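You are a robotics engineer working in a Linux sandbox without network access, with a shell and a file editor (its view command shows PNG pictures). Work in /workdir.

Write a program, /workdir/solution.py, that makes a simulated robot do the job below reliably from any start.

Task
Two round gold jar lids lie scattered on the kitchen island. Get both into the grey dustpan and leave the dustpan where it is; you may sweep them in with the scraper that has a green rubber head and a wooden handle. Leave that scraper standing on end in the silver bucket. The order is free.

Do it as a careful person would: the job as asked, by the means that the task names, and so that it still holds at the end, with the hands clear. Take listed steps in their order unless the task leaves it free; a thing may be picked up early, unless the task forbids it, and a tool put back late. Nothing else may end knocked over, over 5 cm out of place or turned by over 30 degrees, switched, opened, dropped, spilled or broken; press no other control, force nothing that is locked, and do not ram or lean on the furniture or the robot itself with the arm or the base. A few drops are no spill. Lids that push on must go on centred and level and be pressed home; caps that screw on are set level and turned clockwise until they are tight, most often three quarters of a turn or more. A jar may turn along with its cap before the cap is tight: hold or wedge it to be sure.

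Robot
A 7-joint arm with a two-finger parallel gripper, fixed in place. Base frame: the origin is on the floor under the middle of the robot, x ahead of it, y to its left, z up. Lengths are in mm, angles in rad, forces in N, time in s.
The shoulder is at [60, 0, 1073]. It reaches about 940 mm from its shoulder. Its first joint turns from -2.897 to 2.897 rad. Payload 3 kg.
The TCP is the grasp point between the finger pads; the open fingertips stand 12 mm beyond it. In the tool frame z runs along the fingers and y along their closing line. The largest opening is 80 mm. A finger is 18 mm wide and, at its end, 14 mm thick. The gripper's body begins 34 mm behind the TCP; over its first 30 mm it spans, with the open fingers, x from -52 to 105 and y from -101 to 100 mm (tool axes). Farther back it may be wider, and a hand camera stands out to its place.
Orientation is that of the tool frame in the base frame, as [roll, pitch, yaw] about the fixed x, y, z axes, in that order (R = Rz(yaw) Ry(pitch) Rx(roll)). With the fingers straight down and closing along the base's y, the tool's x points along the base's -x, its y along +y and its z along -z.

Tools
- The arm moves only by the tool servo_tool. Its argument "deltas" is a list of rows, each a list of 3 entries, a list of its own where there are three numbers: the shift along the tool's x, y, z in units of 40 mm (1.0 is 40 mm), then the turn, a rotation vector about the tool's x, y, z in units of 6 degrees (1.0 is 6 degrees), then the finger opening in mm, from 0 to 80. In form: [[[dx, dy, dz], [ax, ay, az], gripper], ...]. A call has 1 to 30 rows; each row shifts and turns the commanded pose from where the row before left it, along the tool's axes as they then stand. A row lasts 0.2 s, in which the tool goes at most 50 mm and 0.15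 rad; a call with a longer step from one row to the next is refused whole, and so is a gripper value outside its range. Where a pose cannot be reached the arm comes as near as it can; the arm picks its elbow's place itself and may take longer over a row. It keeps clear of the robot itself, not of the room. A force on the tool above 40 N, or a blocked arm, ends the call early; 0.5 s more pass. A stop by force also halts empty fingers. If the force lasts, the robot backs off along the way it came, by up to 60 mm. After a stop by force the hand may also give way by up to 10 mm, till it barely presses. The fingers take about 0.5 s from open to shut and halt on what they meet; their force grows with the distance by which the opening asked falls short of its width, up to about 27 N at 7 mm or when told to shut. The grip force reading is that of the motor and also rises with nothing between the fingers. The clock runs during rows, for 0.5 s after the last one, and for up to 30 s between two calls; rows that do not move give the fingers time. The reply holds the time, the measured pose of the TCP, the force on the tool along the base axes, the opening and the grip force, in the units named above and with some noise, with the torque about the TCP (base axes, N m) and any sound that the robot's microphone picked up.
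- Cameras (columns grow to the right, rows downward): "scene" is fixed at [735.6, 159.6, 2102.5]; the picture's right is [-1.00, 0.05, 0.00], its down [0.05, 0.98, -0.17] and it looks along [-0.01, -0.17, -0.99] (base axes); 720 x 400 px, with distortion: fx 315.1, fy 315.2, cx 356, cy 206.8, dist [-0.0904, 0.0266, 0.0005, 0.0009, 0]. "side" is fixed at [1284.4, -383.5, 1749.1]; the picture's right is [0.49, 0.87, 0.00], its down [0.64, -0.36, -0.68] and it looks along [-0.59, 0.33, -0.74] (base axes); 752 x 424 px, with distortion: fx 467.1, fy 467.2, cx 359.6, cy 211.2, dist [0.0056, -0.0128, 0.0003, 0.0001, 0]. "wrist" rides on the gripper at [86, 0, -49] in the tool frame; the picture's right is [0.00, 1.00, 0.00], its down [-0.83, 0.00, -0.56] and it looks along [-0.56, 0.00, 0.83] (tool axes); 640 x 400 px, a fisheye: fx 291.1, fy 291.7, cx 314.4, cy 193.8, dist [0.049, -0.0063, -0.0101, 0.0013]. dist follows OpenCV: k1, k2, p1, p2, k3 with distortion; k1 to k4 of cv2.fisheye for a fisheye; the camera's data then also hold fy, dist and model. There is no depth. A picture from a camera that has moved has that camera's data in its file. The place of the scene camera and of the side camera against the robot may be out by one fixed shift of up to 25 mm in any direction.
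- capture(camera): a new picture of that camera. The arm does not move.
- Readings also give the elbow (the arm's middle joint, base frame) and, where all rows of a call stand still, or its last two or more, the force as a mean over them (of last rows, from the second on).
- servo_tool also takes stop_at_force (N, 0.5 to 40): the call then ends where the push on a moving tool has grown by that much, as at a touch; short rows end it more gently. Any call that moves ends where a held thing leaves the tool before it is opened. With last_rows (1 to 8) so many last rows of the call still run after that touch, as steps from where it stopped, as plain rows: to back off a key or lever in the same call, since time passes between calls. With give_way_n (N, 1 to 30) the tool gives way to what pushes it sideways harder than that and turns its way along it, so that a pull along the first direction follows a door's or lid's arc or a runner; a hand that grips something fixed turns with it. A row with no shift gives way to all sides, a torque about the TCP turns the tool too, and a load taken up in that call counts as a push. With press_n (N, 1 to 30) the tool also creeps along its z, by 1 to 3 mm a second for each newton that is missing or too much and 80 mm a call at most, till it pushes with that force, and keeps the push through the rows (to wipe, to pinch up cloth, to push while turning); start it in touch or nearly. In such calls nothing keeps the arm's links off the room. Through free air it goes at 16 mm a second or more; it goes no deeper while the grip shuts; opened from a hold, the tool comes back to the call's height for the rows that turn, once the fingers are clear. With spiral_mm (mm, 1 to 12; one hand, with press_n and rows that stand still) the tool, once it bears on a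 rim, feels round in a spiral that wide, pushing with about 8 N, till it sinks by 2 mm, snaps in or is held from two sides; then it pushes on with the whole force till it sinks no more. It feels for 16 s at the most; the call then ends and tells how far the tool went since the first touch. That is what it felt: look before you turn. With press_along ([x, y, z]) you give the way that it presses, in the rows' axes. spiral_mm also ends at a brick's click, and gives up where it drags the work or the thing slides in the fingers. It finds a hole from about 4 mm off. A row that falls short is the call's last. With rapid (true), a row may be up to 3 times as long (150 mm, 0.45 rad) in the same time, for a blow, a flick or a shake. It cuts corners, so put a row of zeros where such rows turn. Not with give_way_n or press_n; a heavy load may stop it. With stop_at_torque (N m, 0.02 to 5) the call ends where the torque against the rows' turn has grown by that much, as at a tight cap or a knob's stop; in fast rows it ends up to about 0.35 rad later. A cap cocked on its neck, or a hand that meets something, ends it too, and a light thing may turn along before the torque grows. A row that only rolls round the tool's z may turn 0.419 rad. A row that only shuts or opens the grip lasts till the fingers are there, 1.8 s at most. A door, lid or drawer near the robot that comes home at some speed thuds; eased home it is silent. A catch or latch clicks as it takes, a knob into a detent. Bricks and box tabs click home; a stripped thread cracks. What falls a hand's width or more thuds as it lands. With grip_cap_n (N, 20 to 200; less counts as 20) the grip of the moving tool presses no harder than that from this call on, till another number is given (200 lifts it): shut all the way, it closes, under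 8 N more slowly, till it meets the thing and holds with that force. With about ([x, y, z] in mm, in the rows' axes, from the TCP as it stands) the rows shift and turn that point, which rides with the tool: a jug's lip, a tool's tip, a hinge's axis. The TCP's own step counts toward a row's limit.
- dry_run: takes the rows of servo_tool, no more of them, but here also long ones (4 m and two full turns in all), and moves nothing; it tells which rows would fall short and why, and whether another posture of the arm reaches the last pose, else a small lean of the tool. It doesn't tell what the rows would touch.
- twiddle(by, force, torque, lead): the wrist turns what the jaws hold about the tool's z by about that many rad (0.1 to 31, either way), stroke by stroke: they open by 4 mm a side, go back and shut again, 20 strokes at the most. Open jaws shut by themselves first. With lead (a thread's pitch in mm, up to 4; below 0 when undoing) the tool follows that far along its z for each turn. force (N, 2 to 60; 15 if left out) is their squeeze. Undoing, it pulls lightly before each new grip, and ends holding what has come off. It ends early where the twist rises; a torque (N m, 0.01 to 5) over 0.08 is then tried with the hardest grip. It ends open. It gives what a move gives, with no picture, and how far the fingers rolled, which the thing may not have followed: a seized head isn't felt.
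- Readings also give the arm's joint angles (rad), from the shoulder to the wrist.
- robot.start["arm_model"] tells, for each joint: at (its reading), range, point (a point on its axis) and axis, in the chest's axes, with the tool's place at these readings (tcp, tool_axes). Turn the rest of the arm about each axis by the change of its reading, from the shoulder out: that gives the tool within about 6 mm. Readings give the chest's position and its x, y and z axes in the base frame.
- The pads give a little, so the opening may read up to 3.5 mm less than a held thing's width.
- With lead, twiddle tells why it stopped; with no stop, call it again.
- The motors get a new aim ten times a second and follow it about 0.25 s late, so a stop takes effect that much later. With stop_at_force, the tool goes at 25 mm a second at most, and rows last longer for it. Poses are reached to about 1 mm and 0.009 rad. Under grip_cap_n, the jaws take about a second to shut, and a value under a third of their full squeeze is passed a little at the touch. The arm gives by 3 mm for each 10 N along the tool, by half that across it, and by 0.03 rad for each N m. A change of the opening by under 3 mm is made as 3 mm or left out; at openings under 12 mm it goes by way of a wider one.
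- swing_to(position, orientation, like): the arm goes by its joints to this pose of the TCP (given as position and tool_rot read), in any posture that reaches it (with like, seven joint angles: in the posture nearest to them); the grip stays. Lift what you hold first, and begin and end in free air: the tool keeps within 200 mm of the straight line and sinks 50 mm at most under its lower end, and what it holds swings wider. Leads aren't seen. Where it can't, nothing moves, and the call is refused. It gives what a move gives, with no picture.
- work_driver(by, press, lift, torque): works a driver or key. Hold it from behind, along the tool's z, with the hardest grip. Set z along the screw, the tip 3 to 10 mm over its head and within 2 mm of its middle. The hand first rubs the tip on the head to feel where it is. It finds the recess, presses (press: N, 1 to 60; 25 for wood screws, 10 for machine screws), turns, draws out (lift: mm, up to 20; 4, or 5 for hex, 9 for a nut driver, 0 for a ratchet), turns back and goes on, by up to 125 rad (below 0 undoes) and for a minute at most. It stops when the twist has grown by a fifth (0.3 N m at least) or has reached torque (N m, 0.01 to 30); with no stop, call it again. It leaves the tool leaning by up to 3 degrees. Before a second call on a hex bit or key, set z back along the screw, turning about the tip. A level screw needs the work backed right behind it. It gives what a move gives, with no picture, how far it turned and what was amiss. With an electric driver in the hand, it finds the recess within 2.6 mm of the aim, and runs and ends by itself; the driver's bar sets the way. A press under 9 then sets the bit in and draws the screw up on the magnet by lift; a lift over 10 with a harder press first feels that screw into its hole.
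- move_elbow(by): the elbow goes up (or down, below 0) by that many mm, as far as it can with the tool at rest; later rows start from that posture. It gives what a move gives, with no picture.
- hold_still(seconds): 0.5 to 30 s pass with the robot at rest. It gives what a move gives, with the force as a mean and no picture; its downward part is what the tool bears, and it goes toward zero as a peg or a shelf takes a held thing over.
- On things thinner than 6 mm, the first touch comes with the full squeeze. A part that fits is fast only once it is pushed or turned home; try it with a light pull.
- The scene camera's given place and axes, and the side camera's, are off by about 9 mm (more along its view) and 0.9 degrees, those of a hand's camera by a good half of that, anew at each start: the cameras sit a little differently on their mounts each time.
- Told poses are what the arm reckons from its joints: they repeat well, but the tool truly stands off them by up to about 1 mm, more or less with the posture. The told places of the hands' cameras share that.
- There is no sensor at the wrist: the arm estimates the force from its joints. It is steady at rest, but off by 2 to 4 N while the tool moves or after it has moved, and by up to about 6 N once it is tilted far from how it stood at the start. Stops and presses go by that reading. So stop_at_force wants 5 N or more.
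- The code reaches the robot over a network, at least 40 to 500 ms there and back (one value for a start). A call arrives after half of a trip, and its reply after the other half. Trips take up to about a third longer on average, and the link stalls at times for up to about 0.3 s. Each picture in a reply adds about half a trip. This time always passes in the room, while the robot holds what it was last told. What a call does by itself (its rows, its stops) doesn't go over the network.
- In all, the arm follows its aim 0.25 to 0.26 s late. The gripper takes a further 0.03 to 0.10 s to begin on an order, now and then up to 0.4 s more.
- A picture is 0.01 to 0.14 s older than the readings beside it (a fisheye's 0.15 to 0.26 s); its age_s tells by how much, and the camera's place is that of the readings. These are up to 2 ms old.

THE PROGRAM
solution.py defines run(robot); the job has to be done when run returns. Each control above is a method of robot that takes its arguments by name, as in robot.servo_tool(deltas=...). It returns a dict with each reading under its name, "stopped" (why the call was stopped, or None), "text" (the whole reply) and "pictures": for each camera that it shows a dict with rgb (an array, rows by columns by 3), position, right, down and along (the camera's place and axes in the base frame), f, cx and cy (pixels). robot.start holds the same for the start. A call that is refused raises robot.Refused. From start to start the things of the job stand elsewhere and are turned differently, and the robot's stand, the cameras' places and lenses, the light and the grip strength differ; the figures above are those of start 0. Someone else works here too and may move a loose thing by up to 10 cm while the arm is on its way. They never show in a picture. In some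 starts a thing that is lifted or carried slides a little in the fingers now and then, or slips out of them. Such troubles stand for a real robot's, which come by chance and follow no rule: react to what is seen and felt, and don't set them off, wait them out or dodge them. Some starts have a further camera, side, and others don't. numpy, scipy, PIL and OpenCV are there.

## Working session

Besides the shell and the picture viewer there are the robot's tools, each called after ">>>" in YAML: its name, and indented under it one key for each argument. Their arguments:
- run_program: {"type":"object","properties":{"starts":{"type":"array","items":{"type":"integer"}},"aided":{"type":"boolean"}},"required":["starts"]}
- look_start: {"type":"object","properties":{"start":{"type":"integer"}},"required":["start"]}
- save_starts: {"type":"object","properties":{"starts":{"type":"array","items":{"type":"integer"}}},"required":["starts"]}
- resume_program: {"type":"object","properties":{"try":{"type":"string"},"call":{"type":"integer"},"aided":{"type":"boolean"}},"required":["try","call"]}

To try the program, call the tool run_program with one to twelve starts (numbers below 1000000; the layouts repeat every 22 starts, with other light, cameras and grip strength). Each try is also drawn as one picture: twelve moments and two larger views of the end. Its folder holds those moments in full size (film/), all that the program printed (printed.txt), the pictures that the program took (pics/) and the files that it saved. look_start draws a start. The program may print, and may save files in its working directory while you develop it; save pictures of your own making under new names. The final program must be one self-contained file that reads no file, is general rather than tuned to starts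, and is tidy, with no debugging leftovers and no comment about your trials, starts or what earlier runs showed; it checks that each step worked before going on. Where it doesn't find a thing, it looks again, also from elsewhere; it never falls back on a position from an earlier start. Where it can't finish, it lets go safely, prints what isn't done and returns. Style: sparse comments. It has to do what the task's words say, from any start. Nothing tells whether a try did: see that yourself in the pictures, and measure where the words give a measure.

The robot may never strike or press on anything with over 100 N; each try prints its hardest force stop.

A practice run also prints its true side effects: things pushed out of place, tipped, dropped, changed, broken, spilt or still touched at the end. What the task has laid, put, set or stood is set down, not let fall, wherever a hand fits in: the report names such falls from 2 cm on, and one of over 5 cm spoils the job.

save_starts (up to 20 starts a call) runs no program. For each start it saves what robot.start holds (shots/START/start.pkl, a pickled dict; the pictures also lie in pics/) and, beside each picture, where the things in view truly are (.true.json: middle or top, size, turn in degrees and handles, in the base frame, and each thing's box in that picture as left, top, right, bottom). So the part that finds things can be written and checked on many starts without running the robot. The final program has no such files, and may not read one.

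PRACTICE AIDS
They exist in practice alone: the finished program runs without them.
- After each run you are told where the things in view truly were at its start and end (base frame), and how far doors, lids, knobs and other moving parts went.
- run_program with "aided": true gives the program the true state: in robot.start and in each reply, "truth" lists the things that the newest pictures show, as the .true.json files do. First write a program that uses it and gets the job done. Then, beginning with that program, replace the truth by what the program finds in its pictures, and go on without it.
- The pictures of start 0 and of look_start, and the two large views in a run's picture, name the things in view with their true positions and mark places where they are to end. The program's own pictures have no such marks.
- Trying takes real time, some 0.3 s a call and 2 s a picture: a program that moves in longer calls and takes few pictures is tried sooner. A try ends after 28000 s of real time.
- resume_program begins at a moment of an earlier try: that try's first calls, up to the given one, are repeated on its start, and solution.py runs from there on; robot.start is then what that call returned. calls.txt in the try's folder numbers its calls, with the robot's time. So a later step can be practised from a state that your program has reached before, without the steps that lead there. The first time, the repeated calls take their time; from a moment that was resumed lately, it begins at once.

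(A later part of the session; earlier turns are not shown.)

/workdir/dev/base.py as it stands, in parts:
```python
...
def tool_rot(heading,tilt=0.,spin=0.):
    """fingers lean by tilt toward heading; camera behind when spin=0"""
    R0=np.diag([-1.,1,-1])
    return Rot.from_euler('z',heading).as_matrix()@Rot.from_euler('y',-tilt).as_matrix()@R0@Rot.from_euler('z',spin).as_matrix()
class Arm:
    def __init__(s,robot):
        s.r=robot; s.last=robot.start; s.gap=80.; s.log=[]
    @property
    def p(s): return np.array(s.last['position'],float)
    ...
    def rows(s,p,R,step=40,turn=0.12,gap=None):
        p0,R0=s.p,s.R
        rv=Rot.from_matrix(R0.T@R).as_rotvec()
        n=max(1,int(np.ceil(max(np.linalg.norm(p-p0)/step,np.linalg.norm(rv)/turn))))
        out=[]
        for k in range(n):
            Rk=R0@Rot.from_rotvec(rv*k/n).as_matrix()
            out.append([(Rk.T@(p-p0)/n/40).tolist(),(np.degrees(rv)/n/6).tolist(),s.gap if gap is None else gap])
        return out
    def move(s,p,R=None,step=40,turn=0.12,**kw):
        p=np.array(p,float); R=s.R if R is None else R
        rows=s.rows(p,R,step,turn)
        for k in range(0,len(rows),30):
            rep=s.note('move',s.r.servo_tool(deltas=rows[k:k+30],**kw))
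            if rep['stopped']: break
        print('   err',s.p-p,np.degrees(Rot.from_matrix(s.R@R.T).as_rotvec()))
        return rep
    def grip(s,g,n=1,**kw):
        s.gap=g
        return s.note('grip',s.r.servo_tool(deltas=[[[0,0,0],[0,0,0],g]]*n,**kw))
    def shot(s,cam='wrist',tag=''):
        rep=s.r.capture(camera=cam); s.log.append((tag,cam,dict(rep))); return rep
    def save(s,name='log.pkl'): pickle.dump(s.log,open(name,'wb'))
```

```bash
cd /workdir; ls runs/003_start1 runs/003_start1/*/ | head -70; head -c 9000 runs/003_start1/printed.txt
```

```text
runs/003_start1:
calls.txt
film
film.png
log.pkl
pics
printed.txt
solution.py

runs/003_start1/film/:
00_0s.png
01_7s.png
02_7s.png
03_13s.png
04_18s.png
05_24s.png
06_24s.png
07_27s.png
08_33s.png
09_39s.png
10_39s.png
11_42s.png

runs/003_start1/pics/:
000_scene.json
000_scene.png
000_side.json
000_side.png
000_wrist.json
000_wrist.png
002_wrist.json
002_wrist.png
004_wrist.json
004_wrist.png
007_wrist.json
007_wrist.png
009_wrist.json
009_wrist.png
011_wrist.json
011_wrist.png
014_wrist.json
014_wrist.png
016_wrist.json
016_wrist.png
018_wrist.json
018_wrist.png
021_wrist.json
021_wrist.png
024_wrist.json
024_wrist.png
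026_wrist.json
026_wrist.png
029_wrist.json
029_wrist.png
031_wrist.json
031_wrist.png
033_wrist.json
033_wrist.png
034_scene.json
034_scene.png
035_side.json
035_side.png
037_wrist.json
037_wrist.png
039_wrist.json
039_wrist.png
042_wrist.json
042_wrist.png
046_wrist.json
046_wrist.png
/workdir/runs/003_start1 ['.link', 'solution.py', 'printed.txt', 'pics']
[{'name': 'salsa jar lid', 'centre': [670.0, 140.0, 922.0], 'size': [61.0, 61.0, 15.0], 'yaw': -90.0, 'tilt': 0, 'foot_top_z': [915.0, 930.0]}, {'name': 'dustpan', 'centre': [382.0, 250.0, 947.0], 'size': [343.0, 245.0, 64.0], 'yaw': 0.0, 'tilt': 0, 'foot_top_z': [915.0, 979.0], 'handles': [[263.0, 250.0, 964.0]]}, {'name': 'pesto jar lid', 'centre': [720.0, 230.0, 922.0], 'size': [54.0, 54.0, 15.0], 'yaw': -90.0, 'tilt': 0, 'foot_top_z': [915.0, 930.0]}, {'name': 'bowl scraper', 'centre': [815.0, 333.0, 919.0], 'size': [280.0, 53.0, 9.0], 'yaw': -177.0, 'tilt': 0, 'foot_top_z': [915.0, 924.0]}, {'name': 'napkin pack', 'centre': [390.0, 600.0, 997.0], 'size': [165.0, 36.0, 155.0], 'yaw': -78.0, 'tilt': 0, 'foot_top_z': [920.0, 1075.0]}, {'name': 'napkin holder', 'centre': [390.0, 600.0, 981.0], 'size': [170.0, 58.0, 133.0], 'yaw': -78.0, 'tilt': 0, 'foot_top_z': [915.0, 1048.0]}, {'name': 'bouquet', 'centre': [689.0, 592.0, 1227.0], 'size': [382.0, 311.0, 600.0], 'yaw': -90.0, 'tilt': 0, 'foot_top_z': [927.0, 1527.0]}, {'name': 'pen', 'centre': [620.0, 420.0, 919.0], 'size': [142.0, 9.0, 9.0], 'yaw': -15.0, 'tilt': 0, 'foot_top_z': [915.0, 924.0]}, {'name': 'flower vase', 'centre': [670.0, 590.0, 1025.0], 'size': [112.0, 109.0, 221.0], 'yaw': -90.0, 'tilt': 0, 'foot_top_z': [915.0, 1136.0]}]
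move t 2.0 p [449.9, 199.8, 1249.6] F [0.0, -1.9, -2.1] T [0.16, 0.05, -0.09] gap 80.0 0.0 q [0.754, -0.384, -0.227, 2.002, -0.079, 1.515, 0.147] el [41.0, -43.9, 1396.1] stop None []
   err [-0.1 -0.2 -0.4] [0.38 0.22 0.09]
2.270137310028076
time_s: 2.0
position: [449.9, 199.8, 1249.6]
tool_rot: [3.134, -0.001, -2.74]
force: [0.0, -1.9, -2.1]
ft_torque: [0.16, 0.05, -0.09]
finger_gap: 80.0
gripper_force: 0.0
joint angles: [0.754, -0.384, -0.227, 2.002, -0.079, 1.515, 0.147]
elbow: [41.0, -43.9, 1396.1]
joints allow a turn about the tool's z of: [2.094, -4.712]
chest position: [0.2, 0.1, 1073.0]
chest axes: [[1.0, -0.0001, 0.0], [0.0001, 1.0, 0.0], [0.0, 0.0, 1.0]]
dict_keys(['stopped', 'text', 'time_s', 'position', 'tool_rot', 'force', 'ft_torque', 'finger_gap', 'gripper_force', 'joint angles', 'elbow', "joints allow a turn about the tool's z of", 'chest position', 'chest axes', 'truth', 'pictures'])
taken dict_keys(['stopped', 'text', 'taken', 'truth', 'pictures'])
move t 3.9 p [480.6, 249.4, 1100.9] F [-0.1, -2.6, 0.2] T [0.29, 0.09, -0.21] gap 80.0 0.0 q [0.709, -0.038, -0.222, 1.998, 0.124, 1.443, 0.464] el [124.1, 31.0, 1392.0] stop None []
   err [ 0.6 -0.6  0.9] [-0.47 -0.46 -0.35]
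move t 6.5 p [401.3, 130.1, 1119.2] F [-0.2, -0.3, -0.3] T [0.09, -0.02, -0.18] gap 80.0 0.0 q [0.757, -0.642, -0.335, 2.519, -0.206, 1.248, -0.353] el [-13.8, -106.9, 1373.0] stop None []
   err [ 1.3  0.1 -0.8] [0.04 0.23 0.32]
move t 8.7 p [599.5, 197.9, 1150.5] F [-0.4, -2.5, -1.3] T [0.09, -0.17, -0.11] gap 80.0 0.1 q [0.703, 0.045, -0.36, 1.812, 0.021, 1.292, 0.042] el [147.9, 36.9, 1385.0] stop None []
   err [-0.5 -2.1  0.5] [ 0.18  0.12 -0.25]
move t 10.4 p [700.0, 152.2, 1249.7] F [-0.6, -1.2, -1.5] T [-0.12, -0.18, 0.08] gap 80.0 0.1 q [0.607, 0.14, -0.407, 1.534, 0.059, 1.18, -0.01] el [177.0, 41.0, 1375.1] stop None []
   err [ 0.   2.2 -0.3] [-0.07  0.16  0.54]
move t 12.6 p [819.8, 158.5, 1281.7] F [0.3, 0.5, 0.8] T [-0.49, -0.08, 0.14] gap 80.0 0.1 q [0.593, 0.307, -0.442, 1.532, 0.237, 0.431, -0.127] el [218.1, 63.9, 1352.0] stop None []
   err [-0.2 -1.5  1.7] [ 0.06 -0.22 -0.46]
move t 14.9 p [699.9, 100.0, 1129.4] F [1.1, 0.6, 1.5] T [-0.33, -0.02, 0.18] gap 80.0 0.0 q [0.518, 0.037, -0.281, 2.244, 0.592, -0.049, -0.562] el [149.7, 25.1, 1386.0] stop None []
   err [-0.1  0.  -0.6] [-0.18 -0.27  0.02]
move t 17.4 p [699.1, 329.9, 1000.4] F [-0.6, 0.0, 0.6] T [-0.16, -0.07, 0.04] gap 80.0 0.1 q [0.92, 0.51, -0.489, 1.696, 0.147, 0.723, 0.37] el [223.0, 150.0, 1312.9] stop None []
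   err [-0.9 -0.1  0.4] [-0.09  0.05  0.01]
move t 19.4 p [669.8, 140.4, 999.7] F [0.8, 0.1, -2.3] T [0.08, -0.01, -0.01] gap 80.0 0.1 q [0.689, 0.339, -0.508, 1.855, 0.199, 0.997, -0.106] el [219.1, 79.2, 1346.9] stop None []
   err [-0.2  0.4 -0.3] [0.2  0.04 0.15]
would fall short: row 1 (row 1: the arm is stretched; short by 32.0 mm and 0.0 rad; no clear posture reaches the last pose from here; it does with the tool turned by [0.105, -0.506, 0.0] rad about the base axes)
grip t 20.9 p [669.9, 140.4, 999.6] F [0.8, -0.6, -1.7] T [0.14, -0.01, 0.01] gap 60.0 0.1 q [0.691, 0.34, -0.51, 1.854, 0.195, 0.998, -0.103] el [219.1, 79.2, 1346.9] stop None []
grip t 22.3 p [669.9, 140.4, 999.6] F [0.7, -0.6, -1.7] T [0.13, -0.02, 0.02] gap 40.1 0.1 q [0.691, 0.34, -0.51, 1.854, 0.195, 0.998, -0.103] el [219.1, 79.2, 1346.9] stop None []
grip t 23.7 p [669.9, 140.4, 999.6] F [0.7, -0.6, -1.7] T [0.13, -0.03, 0.01] gap 19.9 0.1 q [0.691, 0.34, -0.51, 1.854, 0.195, 0.998, -0.103] el [219.1, 79.2, 1346.9] stop None []
grip t 25.1 p [669.9, 140.4, 999.6] F [0.8, -0.6, -1.7] T [0.14, -0.01, 0.01] gap 0.0 30.4 q [0.691, 0.34, -0.51, 1.854, 0.195, 0.998, -0.103] el [219.1, 79.2, 1346.9] stop None []
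grip t 26.6 p [669.9, 140.5, 999.6] F [0.7, -0.6, -1.7] T [0.14, -0.02, 0.02] gap 80.0 0.1 q [0.691, 0.34, -0.51, 1.854, 0.195, 0.998, -0.103] el [219.1, 79.2, 1346.9] stop None []
move t 29.1 p [670.0, 139.6, 930.6] F [0.0, -1.0, 0.8] T [0.15, -0.05, 0.13] gap 80.0 0.1 q [0.656, 0.436, -0.466, 1.904, 0.255, 0.86, -0.141] el [241.1, 92.8, 1328.0] stop None []
   err [ 0.  -0.4 -0.4] [0.07 0.13 0.03]
grip t 31.0 p [670.0, 139.8, 930.8] F [-0.1, -0.9, 0.6] T [0.14, -0.06, 0.13] gap 59.3 39.1 q [0.656, 0.436, -0.466, 1.904, 0.255, 0.859, -0.141] el [241.1, 92.8, 1328.0] stop None []
move t 32.7 p [670.4, 140.3, 999.9] F [-0.2, -1.9, -0.8] T [0.16, -0.12, -0.24] gap 59.3 38.9 q [0.67, 0.337, -0.487, 1.852, 0.185, 0.998, -0.096] el [220.1, 77.0, 1347.0] stop None []
   err [ 0.4  0.3 -0.1] [0. 0. 0.]
hold t 34.7 p [670.4, 140.3, 999.9] F [-0.1, -1.9, -0.6] T [0.16, -0.1, -0.25] gap 59.3 39.0 q [0.668, 0.337, -0.487, 1.852, 0.185, 0.998, -0.096] el [220.1, 77.0, 1347.0] stop None []
move t 38.6 p [669.7, 140.4, 930.8] F [-2.3, -1.6, 0.5] T [0.2, -0.19, -0.05] gap 59.3 39.0 q [0.67, 0.438, -0.48, 1.904, 0.264, 0.862, -0.145] el [240.9, 94.9, 1328.0] stop stopped in row 15: the force on the tool changed by as much as was asked; the commanded pose now lies on the row's line, as far along as the tool got []
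   err [-0.3  0.4  5.8] [-0.02  0.11 -0.  ]
grip t 39.9 p [669.8, 140.4, 930.8] F [-1.9, -1.5, -0.4] T [0.19, -0.18, -0.06] gap 80.0 0.1 q [0.67, 0.438, -0.48, 1.904, 0.264, 0.86, -0.145] el [240.9, 94.9, 1328.0] stop None []
move t 41.6 p [670.8, 140.0, 1100.3] F [1.5, -1.8, 0.9] T [0.11, 0.24, -0.15] gap 80.0 0.0 q [0.679, 0.25, -0.506, 1.703, 0.127, 1.222, -0.058] el [199.9, 62.1, 1361.1] stop None []
   err [0.8 0.  0.3] [-0.04 -0.13  0.  ]
```

View /workdir/runs/003_start1/film.png

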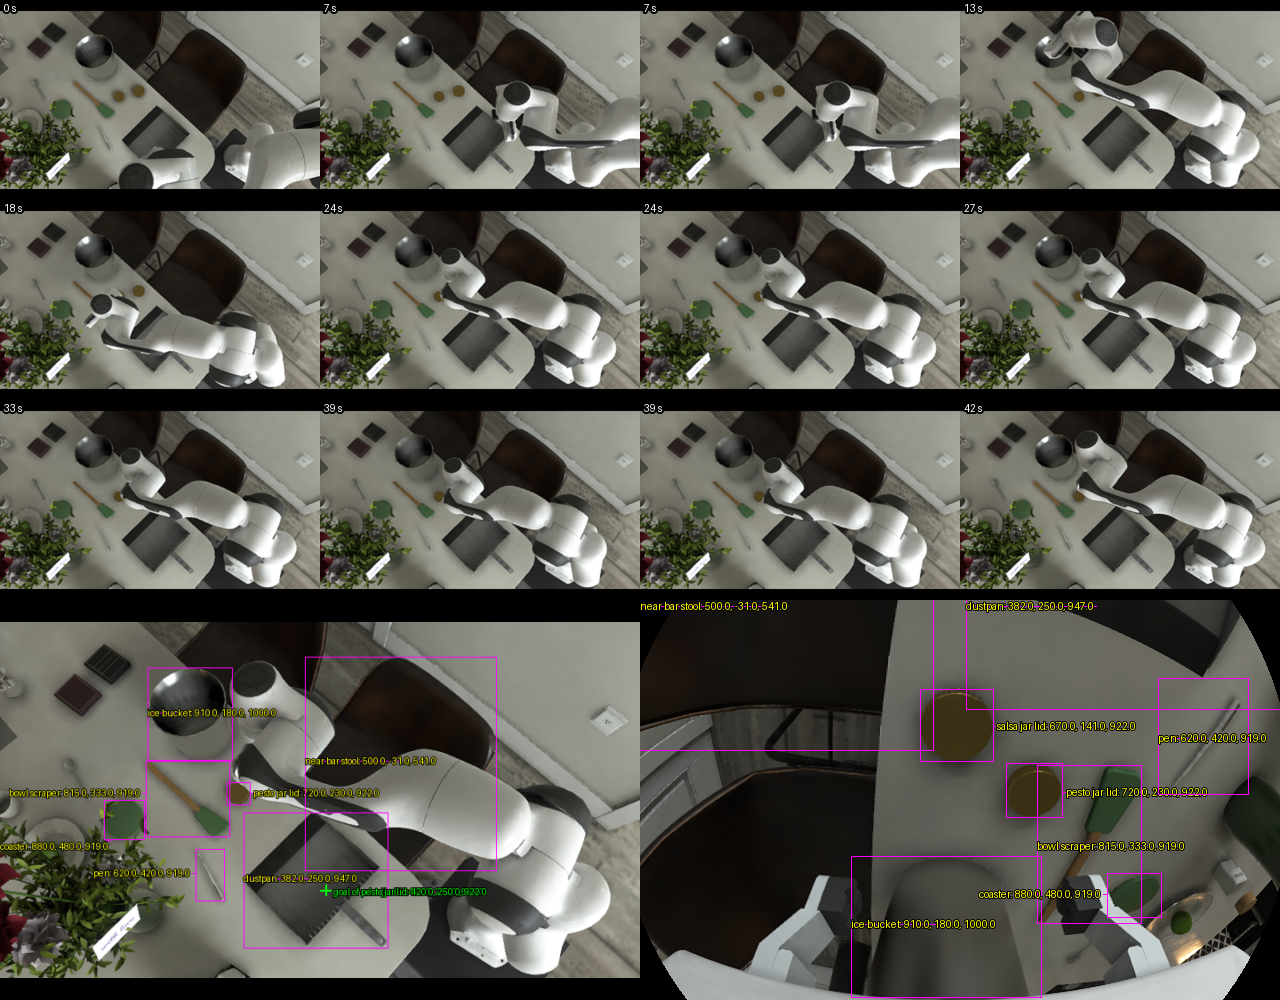

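```bash
cd /workdir; cat > dev/mp.py <<'E'
import sys,glob,cv2,numpy as np
d=sys.argv[1]; out=sys.argv[2]; cols=int(sys.argv[3]); sc=float(sys.argv[4]); ids=sys.argv[5:]
fs=sorted(glob.glob(d+'/pics/*.png')) if not ids else [f for i in ids for f in sorted(glob.glob(f'{d}/pics/{int(i):03d}_*.png'))]
ims=[]
for f in fs:
    im=cv2.resize(cv2.imread(f),(int(640*sc),int(400*sc)),interpolation=cv2.INTER_AREA if sc<1 else cv2.INTER_CUBIC); cv2.putText(im,f.split('/')[-1][:3],(5,22),0,0.7,(0,255,255),2); ims.append(im)
while len(ims)%cols: ims.append(ims[0]*0)
cv2.imwrite(out,np.vstack([np.hstack(ims[k:k+cols]) for k in range(0,len(ims),cols)]))
E
python3 dev/mp.py runs/003_start1 dev/m1.png 2 1 4 7 9 11 14 16 18 21; python3 dev/mp.py runs/003_start1 dev/m2.png 2 1 24 26 29 31 37 39
python3 - <<'E'
import pickle
L=pickle.load(open('/workdir/runs/003_start1/log.pkl','rb'))
seen={}
for tag,cam,r in L:
    for t in r['truth']: seen[t['name']]=t
for t in seen.values(): print(t)
print(L[0][2]['taken'], {k:v for k,v in L[0][2]['pictures']['wrist'].items() if k!='rgb'})
E
```

```text
{'name': 'salsa jar lid', 'centre': [670.0, 141.0, 922.0], 'size': [61.0, 61.0, 15.0], 'yaw': -90.0, 'tilt': 0, 'foot_top_z': [915.0, 930.0]}
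{'name': 'dustpan', 'centre': [382.0, 250.0, 947.0], 'size': [343.0, 245.0, 64.0], 'yaw': 0.0, 'tilt': 0, 'foot_top_z': [915.0, 979.0], 'handles': [[263.0, 250.0, 964.0]]}
{'name': 'pesto jar lid', 'centre': [720.0, 230.0, 922.0], 'size': [54.0, 54.0, 15.0], 'yaw': -90.0, 'tilt': 0, 'foot_top_z': [915.0, 930.0]}
{'name': 'bowl scraper', 'centre': [815.0, 333.0, 919.0], 'size': [280.0, 53.0, 9.0], 'yaw': -177.0, 'tilt': 0, 'foot_top_z': [915.0, 924.0]}
{'name': 'pen', 'centre': [620.0, 420.0, 919.0], 'size': [142.0, 9.0, 9.0], 'yaw': -15.0, 'tilt': 0, 'foot_top_z': [915.0, 924.0]}
{'name': 'napkin pack', 'centre': [390.0, 600.0, 997.0], 'size': [165.0, 36.0, 155.0], 'yaw': -78.0, 'tilt': 0, 'foot_top_z': [920.0, 1075.0]}
{'name': 'napkin holder', 'centre': [390.0, 600.0, 981.0], 'size': [170.0, 58.0, 133.0], 'yaw': -78.0, 'tilt': 0, 'foot_top_z': [915.0, 1048.0]}
{'name': 'bouquet', 'centre': [689.0, 592.0, 1227.0], 'size': [382.0, 311.0, 600.0], 'yaw': -90.0, 'tilt': 0, 'foot_top_z': [927.0, 1527.0]}
{'name': 'flower vase', 'centre': [670.0, 590.0, 1025.0], 'size': [112.0, 109.0, 221.0], 'yaw': -90.0, 'tilt': 0, 'foot_top_z': [915.0, 1136.0]}
{'name': 'ice bucket', 'centre': [910.0, 180.0, 1000.0], 'size': [180.0, 180.0, 170.0], 'yaw': -90.0, 'tilt': 0, 'foot_top_z': [915.0, 1085.0]}
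{'name': 'near bar stool', 'centre': [500.0, -31.0, 541.0], 'size': [494.0, 521.0, 1083.0], 'yaw': 180.0, 'tilt': 0, 'foot_top_z': [0.0, 1083.0]}
{'name': 'bag clip', 'centre': [1055.0, 216.0, 921.0], 'size': [85.0, 15.0, 11.0], 'yaw': -49.0, 'tilt': 0, 'foot_top_z': [915.0, 926.0]}
{'name': 'bag clip jaw', 'centre': [1064.0, 219.0, 920.0], 'handles': [[1040.0, 248.0, 920.0]], 'moves': 'turns', 'axis': [0.0, 0.0, 1.0], 'pivot': [1055.0, 223.0, 920.0], 'now': -0.0, 'shut_open': [0.0, 20.0]}
{'name': 'coaster', 'centre': [880.0, 480.0, 919.0], 'size': [100.0, 100.0, 9.0], 'yaw': -90.0, 'tilt': 0, 'foot_top_z': [915.0, 924.0]}
{'name': 'spice jar', 'centre': [800.0, 665.0, 966.0], 'size': [42.0, 42.0, 102.0], 'yaw': -70.0, 'tilt': 0, 'foot_top_z': [915.0, 1017.0]}
{'name': 'lime', 'centre': [940.0, 660.0, 944.0], 'size': [48.0, 48.0, 47.0], 'yaw': -90.0, 'tilt': 0, 'foot_top_z': [920.0, 967.0]}
{'name': 'teaspoon', 'centre': [1060.0, 500.0, 918.0], 'size': [140.0, 28.0, 7.0], 'yaw': -10.0, 'tilt': 0, 'foot_top_z': [915.0, 922.0]}
 {'position': array([ 371.6,  166.2, 1298.5]), 'right': array([-0.3892,  0.9211,  0.0062]), 'down': array([0.7635, 0.3188, 0.5616]), 'along': array([ 0.5153,  0.2233, -0.8274]), 'f': 291.1, 'cx': 314.4, 'cy': 193.8, 'fy': 291.7, 'dist': array([ 0.049 , -0.0063, -0.0101,  0.0013]), 'model': 'fisheye', 'age_s': 0.192}
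```

View /workdir/dev/m1.png

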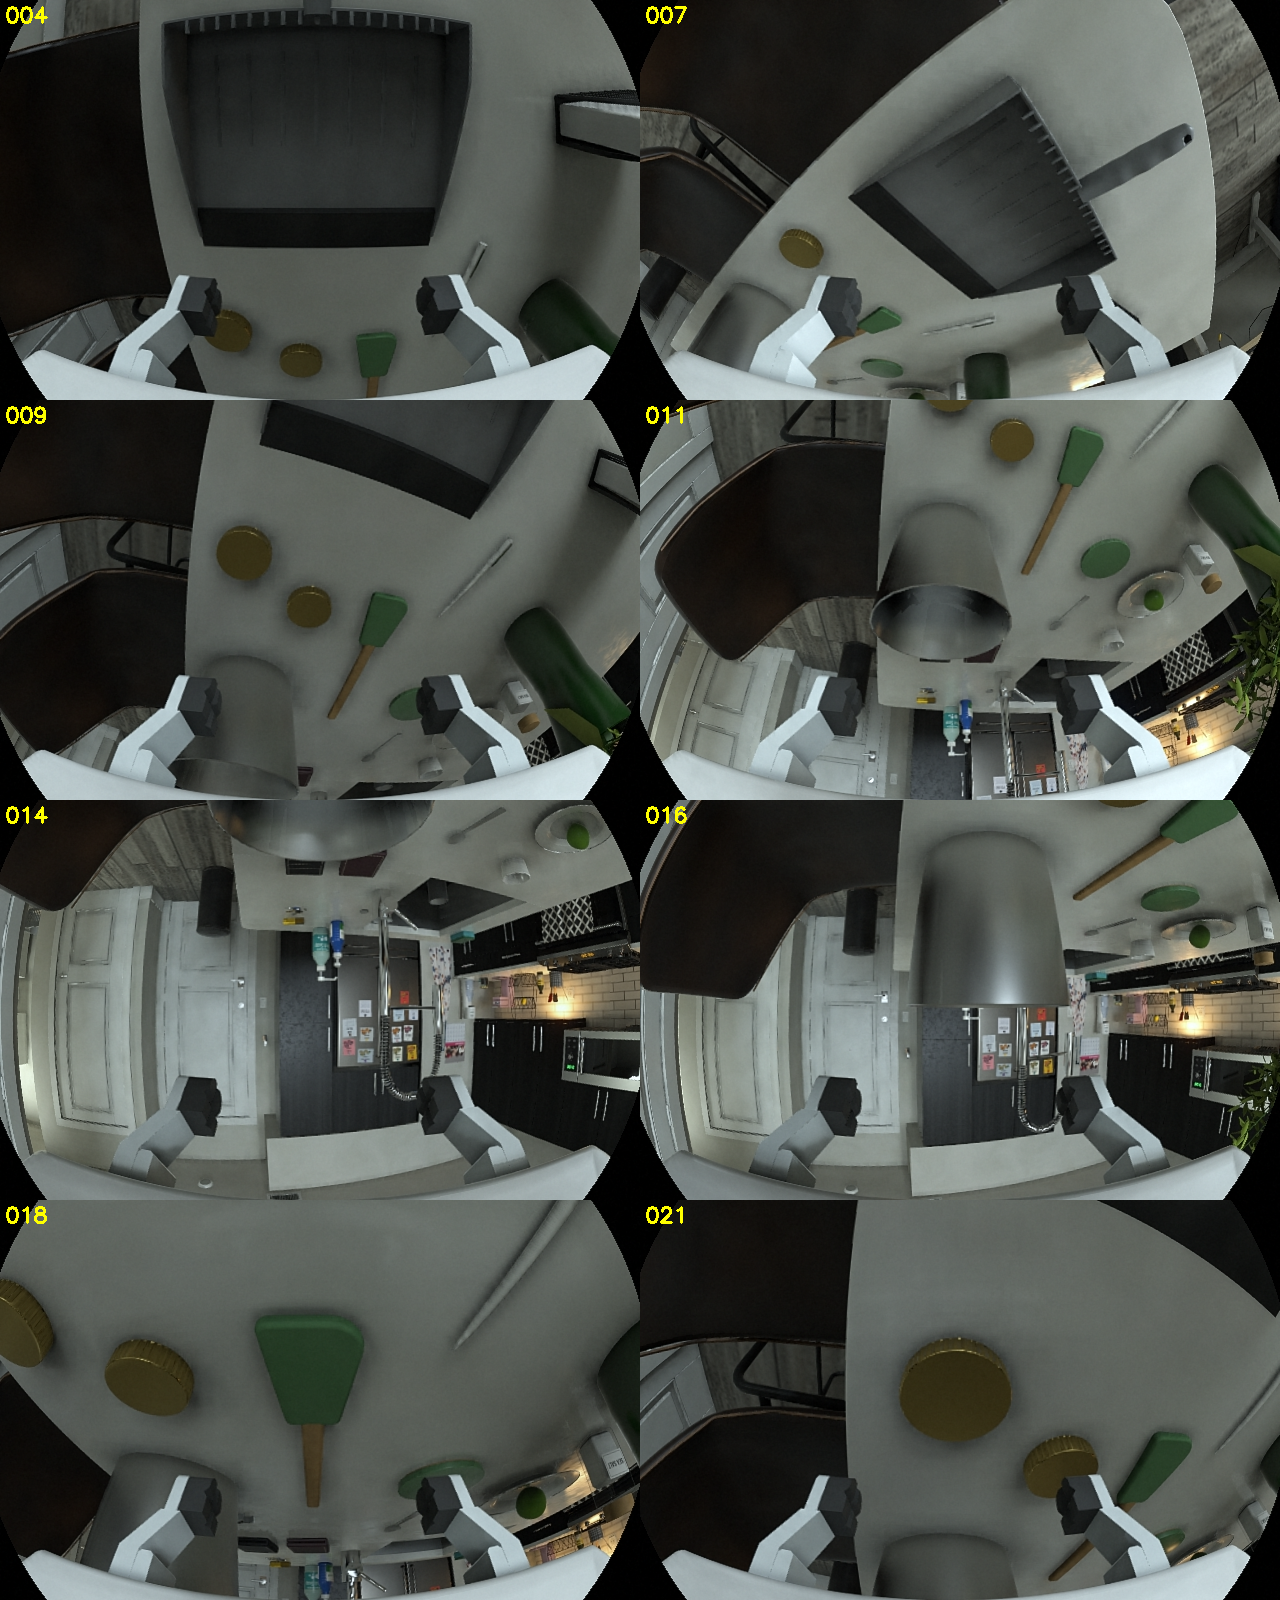

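View /workdir/dev/m2.png

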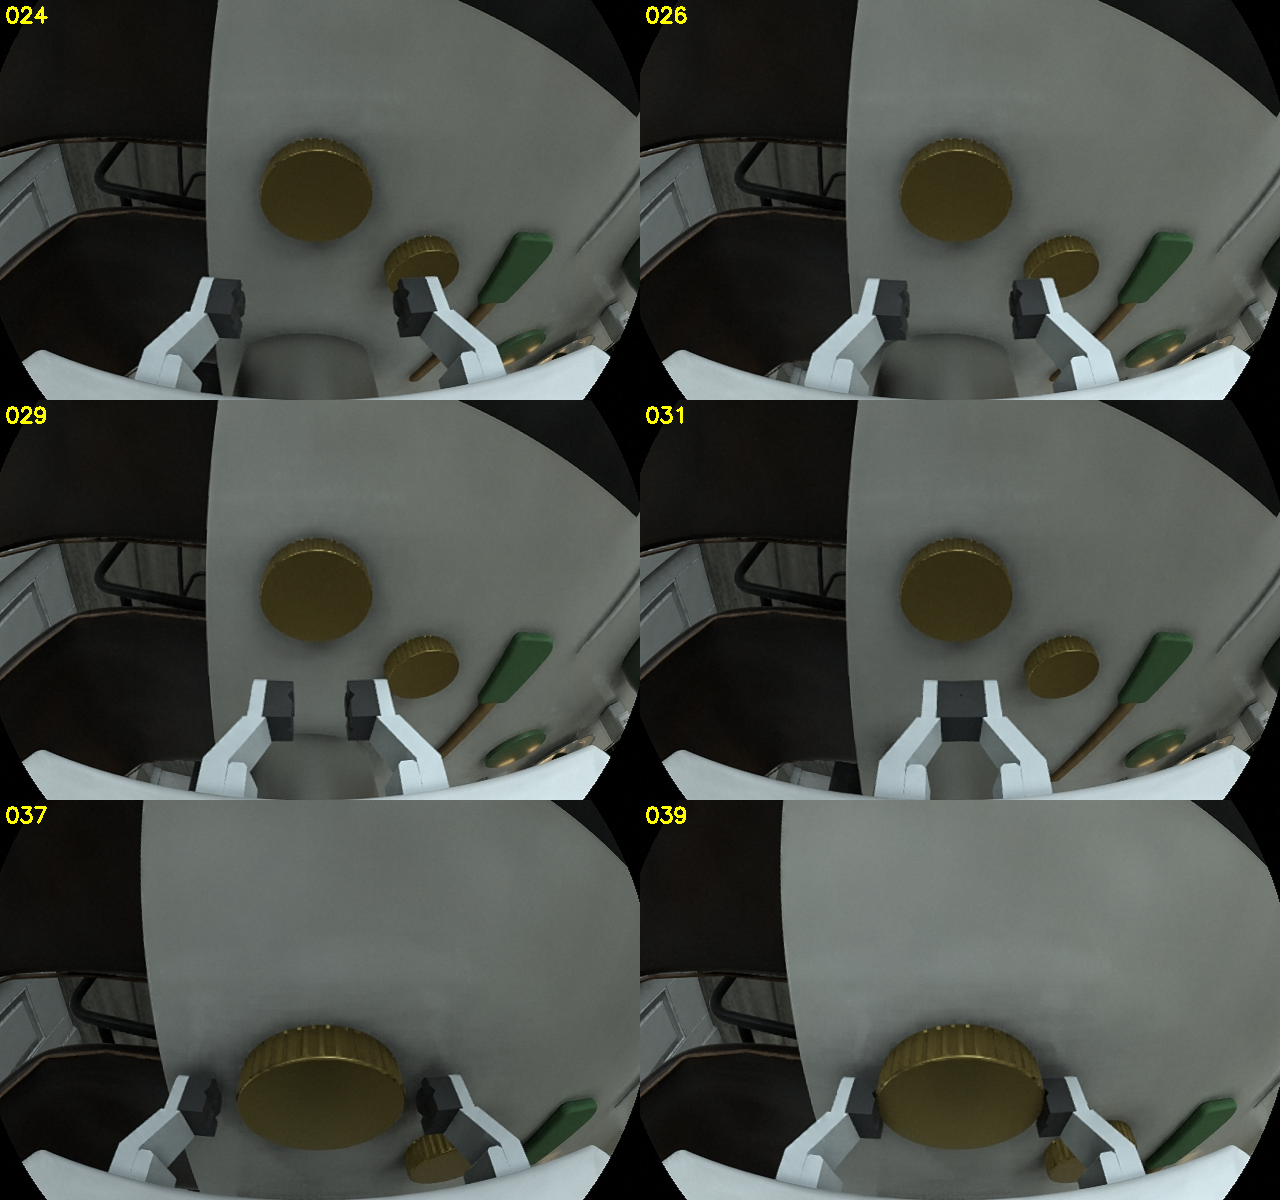

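```bash
cd /workdir; python3 - <<'E'
s=open('dev/base.py').read()
s=s.replace("s.r=robot; s.last=robot.start; s.gap=80.; s.log=[]","s.r=robot; s.last=robot.start; s.gap=80.; s.log=[]; s.ap,s.aR=s.p,s.R")
s=s.replace("p0,R0=s.p,s.R\n","p0,R0=s.ap,s.aR\n")
s=s.replace("R=s.R if R is None else R","R=s.aR if R is None else R")
s=s.replace("""        print('   err'""","""        if rep['stopped']:
            d=p-s.ap; t=np.clip((s.p-s.ap)@d/max(d@d,1e-9),0,1); s.aR=s.aR@Rot.from_rotvec(t*Rot.from_matrix(s.aR.T@R).as_rotvec()).as_matrix(); s.ap=s.ap+t*d
        else: s.ap,s.aR=p,R
        print('   err'""")
open('dev/base.py','w').write(s)
E
cat dev/base.py > solution.py; cat >> solution.py <<'E'
def run(robot):
    a=Arm(robot)
    res=[]
    def probe(name,R,xy,z0,z1):
        a.move([*xy,z0+40],R); a.move([*xy,z0],R)
        rep=a.move([*xy,z1],R,step=3,stop_at_force=5)
        res.append((name,round(a.p[2]-915,1),bool(rep['stopped']),a.last['ft_torque'],a.last['force']))
        a.move([*xy,z0+40],R)
    a.move([560,230,1150],tool_rot(0,0))
    for g in (80,20):
        a.grip(g)
        probe(f'flat g{g}',tool_rot(0,0),(560,230),945,915)
    for t in (10,15,20,25,30,40):
        th=np.radians(t); h=max(16,105*np.sin(th)-34*np.cos(th))
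        probe(f'camlow {t}',tool_rot(0,th),(560+90*np.cos(th)*(t>15),260),915+h+15,915)
    a.shot('side'); a.shot('scene')
    a.move([560,230,1100],tool_rot(0,0))
    for t in (10,15,20,25,30,40):
        th=np.radians(t); h=max(18,101*np.sin(th)-34*np.cos(th))
        probe(f'roll {t}',Rot.from_euler('x',th).as_matrix()@tool_rot(0,0),(560,250),915+h+15,915)
    a.move([560,230,1100],tool_rot(0,0))
    a.move([560,230,1100],tool_rot(0,0,-1.6))
    a.move([560,230,1100],tool_rot(0,0,-np.pi))
    for t in (20,30,40,45,50,55,60):
        th=np.radians(t); h=max(18,52*np.sin(th)-34*np.cos(th))
        probe(f'camhigh {t}',tool_rot(0.4,th,-np.pi),(640,270),915+h+20,915)
        if t==45: a.shot('side'); a.shot('scene'); a.shot()
    a.move([600,230,1100])
    for r in res: print(r)
    a.save()
E
```

```text
(no output)
```

>>> run_program:
  starts: [7]
  aided: true

```text
start 7: the program ran to its end; ended at 153 s after 97 calls; force stops 0; side effects: none; picture: runs/004_start7/film.png
truly, at the start (base frame, mm): salsa jar lid middle [670.0, 90.0, 922.0], turned -90.0 degrees; dustpan middle [302.0, 320.0, 947.0], turned -1.0 degrees; pesto jar lid middle [720.0, 180.0, 922.0], turned -90.0 degrees; bowl scraper middle [914.0, 326.0, 919.0], turned -178.0 degrees; ice bucket top [910.0, 130.0, 919.0], turned -90.0 degrees; napkin pack middle [390.0, 550.0, 997.0], turned -78.0 degrees; napkin holder middle [390.0, 550.0, 981.0], turned -78.0 degrees
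truly, at the end (base frame, mm): salsa jar lid middle [670.0, 90.0, 922.0], turned -90.0 degrees; dustpan middle [302.0, 320.0, 947.0], turned -1.0 degrees; pesto jar lid middle [720.0, 180.0, 922.0], turned -90.0 degrees; bowl scraper middle [914.0, 326.0, 919.0], turned -178.0 degrees; ice bucket top [910.0, 130.0, 919.0], turned -90.0 degrees; pen middle [620.0, 370.0, 919.0], turned -15.0 degrees; bouquet middle [689.0, 542.0, 1227.0], turned -90.0 degrees; flower vase middle [670.0, 540.0, 1025.0], turned -90.0 degrees; ice bucket middle [910.0, 130.0, 1000.0], turned -90.0 degrees; coaster middle [880.0, 430.0, 919.0], turned -90.0 degrees; napkin pack middle [390.0, 550.0, 997.0], turned -78.0 degrees; napkin holder middle [390.0, 550.0, 981.0], turned -78.0 degrees
truly, parts that move: bag clip jaw turns from 0 (shut) to 20 (open) degrees: -0 at the start, -0 to -0 on the way, -0 at the end
-0.4, -1.9, -0.8] T [0.03, -0.48, 0.13] gap 19.7 0.1 q [0.672, 0.316, -0.237, 2.377, 0.003, -0.572, -3.061] el [209.1, 93.0, 1348.0] stop None []
   err [ 0.3   1.2  46.57] [-0.54  0.71 -0.03]
move t 148.5 p [642.1, 272.5, 974.1] F [0.7, -3.1, -2.6] T [0.42, -0.44, 0.2] gap 19.7 0.0 q [0.67, 0.391, -0.234, 2.354, 0.002, -0.574, -3.04] el [224.2, 105.8, 1335.1] stop None []
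   err [ 2.1  2.5 59.1] [-1.57  3.21 -0.38]
move t 150.7 p [646.9, 274.7, 1061.9] F [-0.7, -1.6, -0.9] T [0.03, -0.22, -0.08] gap 19.7 0.1 q [0.745, 0.19, -0.3, 2.346, 0.052, -0.37, -3.115] el [176.9, 75.1, 1368.0] stop None []
   err [ 6.9   4.7  58.87] [-1.61  3.13 -0.3 ]
move t 152.5 p [611.4, 237.0, 1161.2] F [0.2, -3.3, -1.2] T [0.24, -0.19, 0.12] gap 19.7 0.0 q [0.25, -0.131, 0.258, 2.403, 0.579, -0.14, -3.629] el [91.0, 30.2, 1397.0] stop None []
   err [11.4  7.  61.2] [-1.52  3.16 -0.27]
('flat g80', np.float64(12.2), True, [-0.09, 0.05, 0.12], [0.4, 0.1, 0.6])
('flat g20', np.float64(12.1), True, [-0.3, -0.11, 0.05], [-0.7, 1.1, 0.5])
('camlow 10', np.float64(13.1), True, [-0.12, -0.06, 0.0], [0.1, 0.4, -0.8])
('camlow 15', np.float64(13.8), True, [0.03, -0.27, 0.03], [-0.8, -1.3, -1.0])
('camlow 20', np.float64(14.1), True, [0.21, -0.02, 0.1], [0.3, -1.7, 0.2])
('camlow 25', np.float64(14.6), True, [-0.07, -0.04, 0.06], [-0.9, -1.3, 1.3])
('camlow 30', np.float64(14.5), True, [0.1, 0.0, 0.1], [0.2, -3.6, -0.1])
('camlow 40', np.float64(22.9), True, [-0.06, 0.07, -0.17], [1.9, 0.2, -1.1])
('roll 10', np.float64(16.0), True, [-0.12, 0.12, 0.08], [0.6, -0.5, -0.6])
('roll 15', np.float64(17.9), True, [-0.29, -0.03, 0.01], [0.1, 2.3, 0.3])
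('roll 20', np.float64(19.6), True, [-0.2, 0.06, 0.18], [-0.5, 0.2, 1.7])
('roll 25', np.float64(20.8), True, [-0.17, -0.1, 0.02], [-0.5, 0.0, 1.2])
('roll 30', np.float64(22.6), True, [-0.15, -0.05, 0.13], [-1.2, -1.0, 3.0])
('roll 40', np.float64(32.7), True, [0.05, -0.19, -0.12], [-2.7, -2.3, 1.8])
('camhigh 20', np.float64(14.0), True, [-0.03, 0.08, 0.18], [1.0, -1.4, -0.5])
('camhigh 30', np.float64(14.4), True, [0.22, 0.14, 0.22], [0.7, -1.8, -0.1])
('camhigh 40', np.float64(14.5), True, [-0.05, -0.2, -0.06], [0.9, 1.1, -2.8])
('camhigh 45', np.float64(14.4), True, [0.06, -0.15, 0.08], [-1.0, -1.2, 1.3])
('camhigh 50', np.float64(14.2), True, [0.29, -0.22, 0.23], [-0.8, -2.3, 2.3])
('camhigh 55', np.float64(41.0), False, [0.01, -0.14, -0.05], [0.4, -0.6, -0.6])
('camhigh 60', np.float64(59.1), False, [0.42, -0.44, 0.2], [0.7, -3.1, -2.6])
```

```bash
cd /workdir; ls runs/004_start7/pics/*.png; python3 - <<'E'
import cv2,glob,numpy as np
fs=sorted(glob.glob('/workdir/runs/004_start7/pics/*s[ci]*.png'))[2:]
ims=[cv2.resize(cv2.imread(f),(900,500),interpolation=cv2.INTER_CUBIC) for f in fs]
cv2.imwrite('/workdir/dev/m1.png',np.vstack([np.hstack(ims[:2]),np.hstack(ims[2:4])]))
E
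grep -n "stop " runs/004_start7/printed.txt | sed 's/.*stop //' | sort | uniq -c | sort -rn | cut -c1-200 | head; tail -45 runs/004_start7/printed.txt | head -24 | cut -c1-200
```

```text
runs/004_start7/pics/000_scene.png
runs/004_start7/pics/000_side.png
runs/004_start7/pics/000_wrist.png
runs/004_start7/pics/045_side.png
runs/004_start7/pics/046_scene.png
runs/004_start7/pics/102_side.png
runs/004_start7/pics/103_scene.png
runs/004_start7/pics/104_wrist.png
     73 None []
      6 stopped in row 8: the force on the tool changed by as much as was asked; the commanded pose now lies on the row's line, as far along as the tool got []
      4 stopped in row 10: the force on the tool changed by as much as was asked; the commanded pose now lies on the row's line, as far along as the tool got []
      2 stopped in row 9: the force on the tool changed by as much as was asked; the commanded pose now lies on the row's line, as far along as the tool got []
      2 stopped in row 7: the force on the tool changed by as much as was asked; the commanded pose now lies on the row's line, as far along as the tool got []
      2 stopped in row 6: the force on the tool changed by as much as was asked; the commanded pose now lies on the row's line, as far along as the tool got []
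      2 stopped in row 11: the force on the tool changed by as much as was asked; the commanded pose now lies on the row's line, as far along as the tool got []
      1 stopped in row 13: the force on the tool changed by as much as was asked; the commanded pose now lies on the row's line, as far along as the tool got []
move t 132.3 p [638.6, 269.7, 952.8] F [-1.5, -1.9, -1.4] T [0.22, -0.46, 0.0] gap 19.7 0.0 q [0.757, 0.398, -0.368, 2.346, -0.18, -0.459, -2.864] el [221.0, 111.0, 1335.1] stop None []
   err [-1.4 -0.3 -0.2] [-0.01 -0.03 -0.03]
move t 135.3 p [638.6, 269.7, 929.2] F [-0.8, -2.3, 2.3] T [0.29, -0.22, 0.23] gap 19.7 0.1 q [0.75, 0.463, -0.365, 2.332, -0.18, -0.508, -2.848] el [233.9, 122.0, 1321.1] stop stopped in row 11: the 
   err [-1.4 -0.3 14.2] [-0.05  0.08  0.1 ]
move t 136.5 p [638.6, 269.5, 992.1] F [-1.2, -0.7, -2.2] T [0.1, -0.31, -0.11] gap 19.7 0.0 q [0.78, 0.295, -0.396, 2.354, -0.206, -0.365, -2.864] el [199.0, 93.0, 1353.1] stop None []
   err [-1.4 -0.5 -0.9] [-0.14  0.17  0.04]
move t 137.5 p [638.8, 269.7, 997.7] F [-0.7, -1.5, -0.1] T [0.28, -0.32, -0.1] gap 19.7 0.0 q [0.829, 0.323, -0.438, 2.372, -0.148, -0.487, -2.896] el [202.0, 103.0, 1349.0] stop None []
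   err [-1.2  -0.3  -0.39] [-0.22  0.21  0.12]
move t 138.9 p [639.3, 270.0, 958.7] F [0.1, -3.0, -1.6] T [0.2, -0.38, 0.13] gap 19.7 0.0 q [0.62, 0.407, -0.188, 2.358, -0.012, -0.571, -3.047] el [231.0, 103.1, 1330.9] stop None []
   err [-0.7   0.    0.61] [-0.2   0.16  0.12]
move t 140.1 p [639.1, 270.3, 956.0] F [0.4, -0.6, -0.6] T [0.01, -0.14, -0.05] gap 19.7 0.1 q [0.623, 0.414, -0.192, 2.356, -0.012, -0.576, -3.044] el [233.0, 104.9, 1330.2] stop None []
   err [-0.9  0.3 41. ] [-0.22  0.21  0.12]
move t 141.5 p [640.3, 270.1, 1039.2] F [0.4, -2.1, -0.7] T [0.11, -0.23, -0.18] gap 19.7 0.1 q [0.677, 0.206, -0.241, 2.372, 0.012, -0.382, -3.091] el [184.1, 74.1, 1366.0] stop None []
   err [ 0.3   0.1  41.11] [-0.2   0.34  0.1 ]
move t 142.6 p [640.1, 271.0, 1044.2] F [1.8, -1.8, -1.2] T [-0.08, -0.32, -0.05] gap 19.7 0.0 q [0.686, 0.232, -0.246, 2.382, 0.023, -0.501, -3.093] el [189.0, 79.8, 1361.9] stop None []
   err [ 0.1   1.   41.17] [-0.48  0.56  0.03]
move t 143.6 p [640.3, 271.2, 1009.6] F [-0.4, -1.9, -0.8] T [0.03, -0.48, 0.13] gap 19.7 0.1 q [0.672, 0.316, -0.237, 2.377, 0.003, -0.572, -3.061] el [209.1, 93.0, 1348.0] stop None []
   err [ 0.3   1.2  46.57] [-0.54  0.71 -0.03]
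move t 148.5 p [642.1, 272.5, 974.1] F [0.7, -3.1, -2.6] T [0.42, -0.44, 0.2] gap 19.7 0.0 q [0.67, 0.391, -0.234, 2.354, 0.002, -0.574, -3.04] el [224.2, 105.8, 1335.1] stop None []
   err [ 2.1  2.5 59.1] [-1.57  3.21 -0.38]
move t 150.7 p [646.9, 274.7, 1061.9] F [-0.7, -1.6, -0.9] T [0.03, -0.22, -0.08] gap 19.7 0.1 q [0.745, 0.19, -0.3, 2.346, 0.052, -0.37, -3.115] el [176.9, 75.1, 1368.0] stop None []
   err [ 6.9   4.7  58.87] [-1.61  3.13 -0.3 ]
move t 152.5 p [611.4, 237.0, 1161.2] F [0.2, -3.3, -1.2] T [0.24, -0.19, 0.12] gap 19.7 0.0 q [0.25, -0.131, 0.258, 2.403, 0.579, -0.14, -3.629] el [91.0, 30.2, 1397.0] stop None []
   err [11.4  7.  61.2] [-1.52  3.16 -0.27]
```

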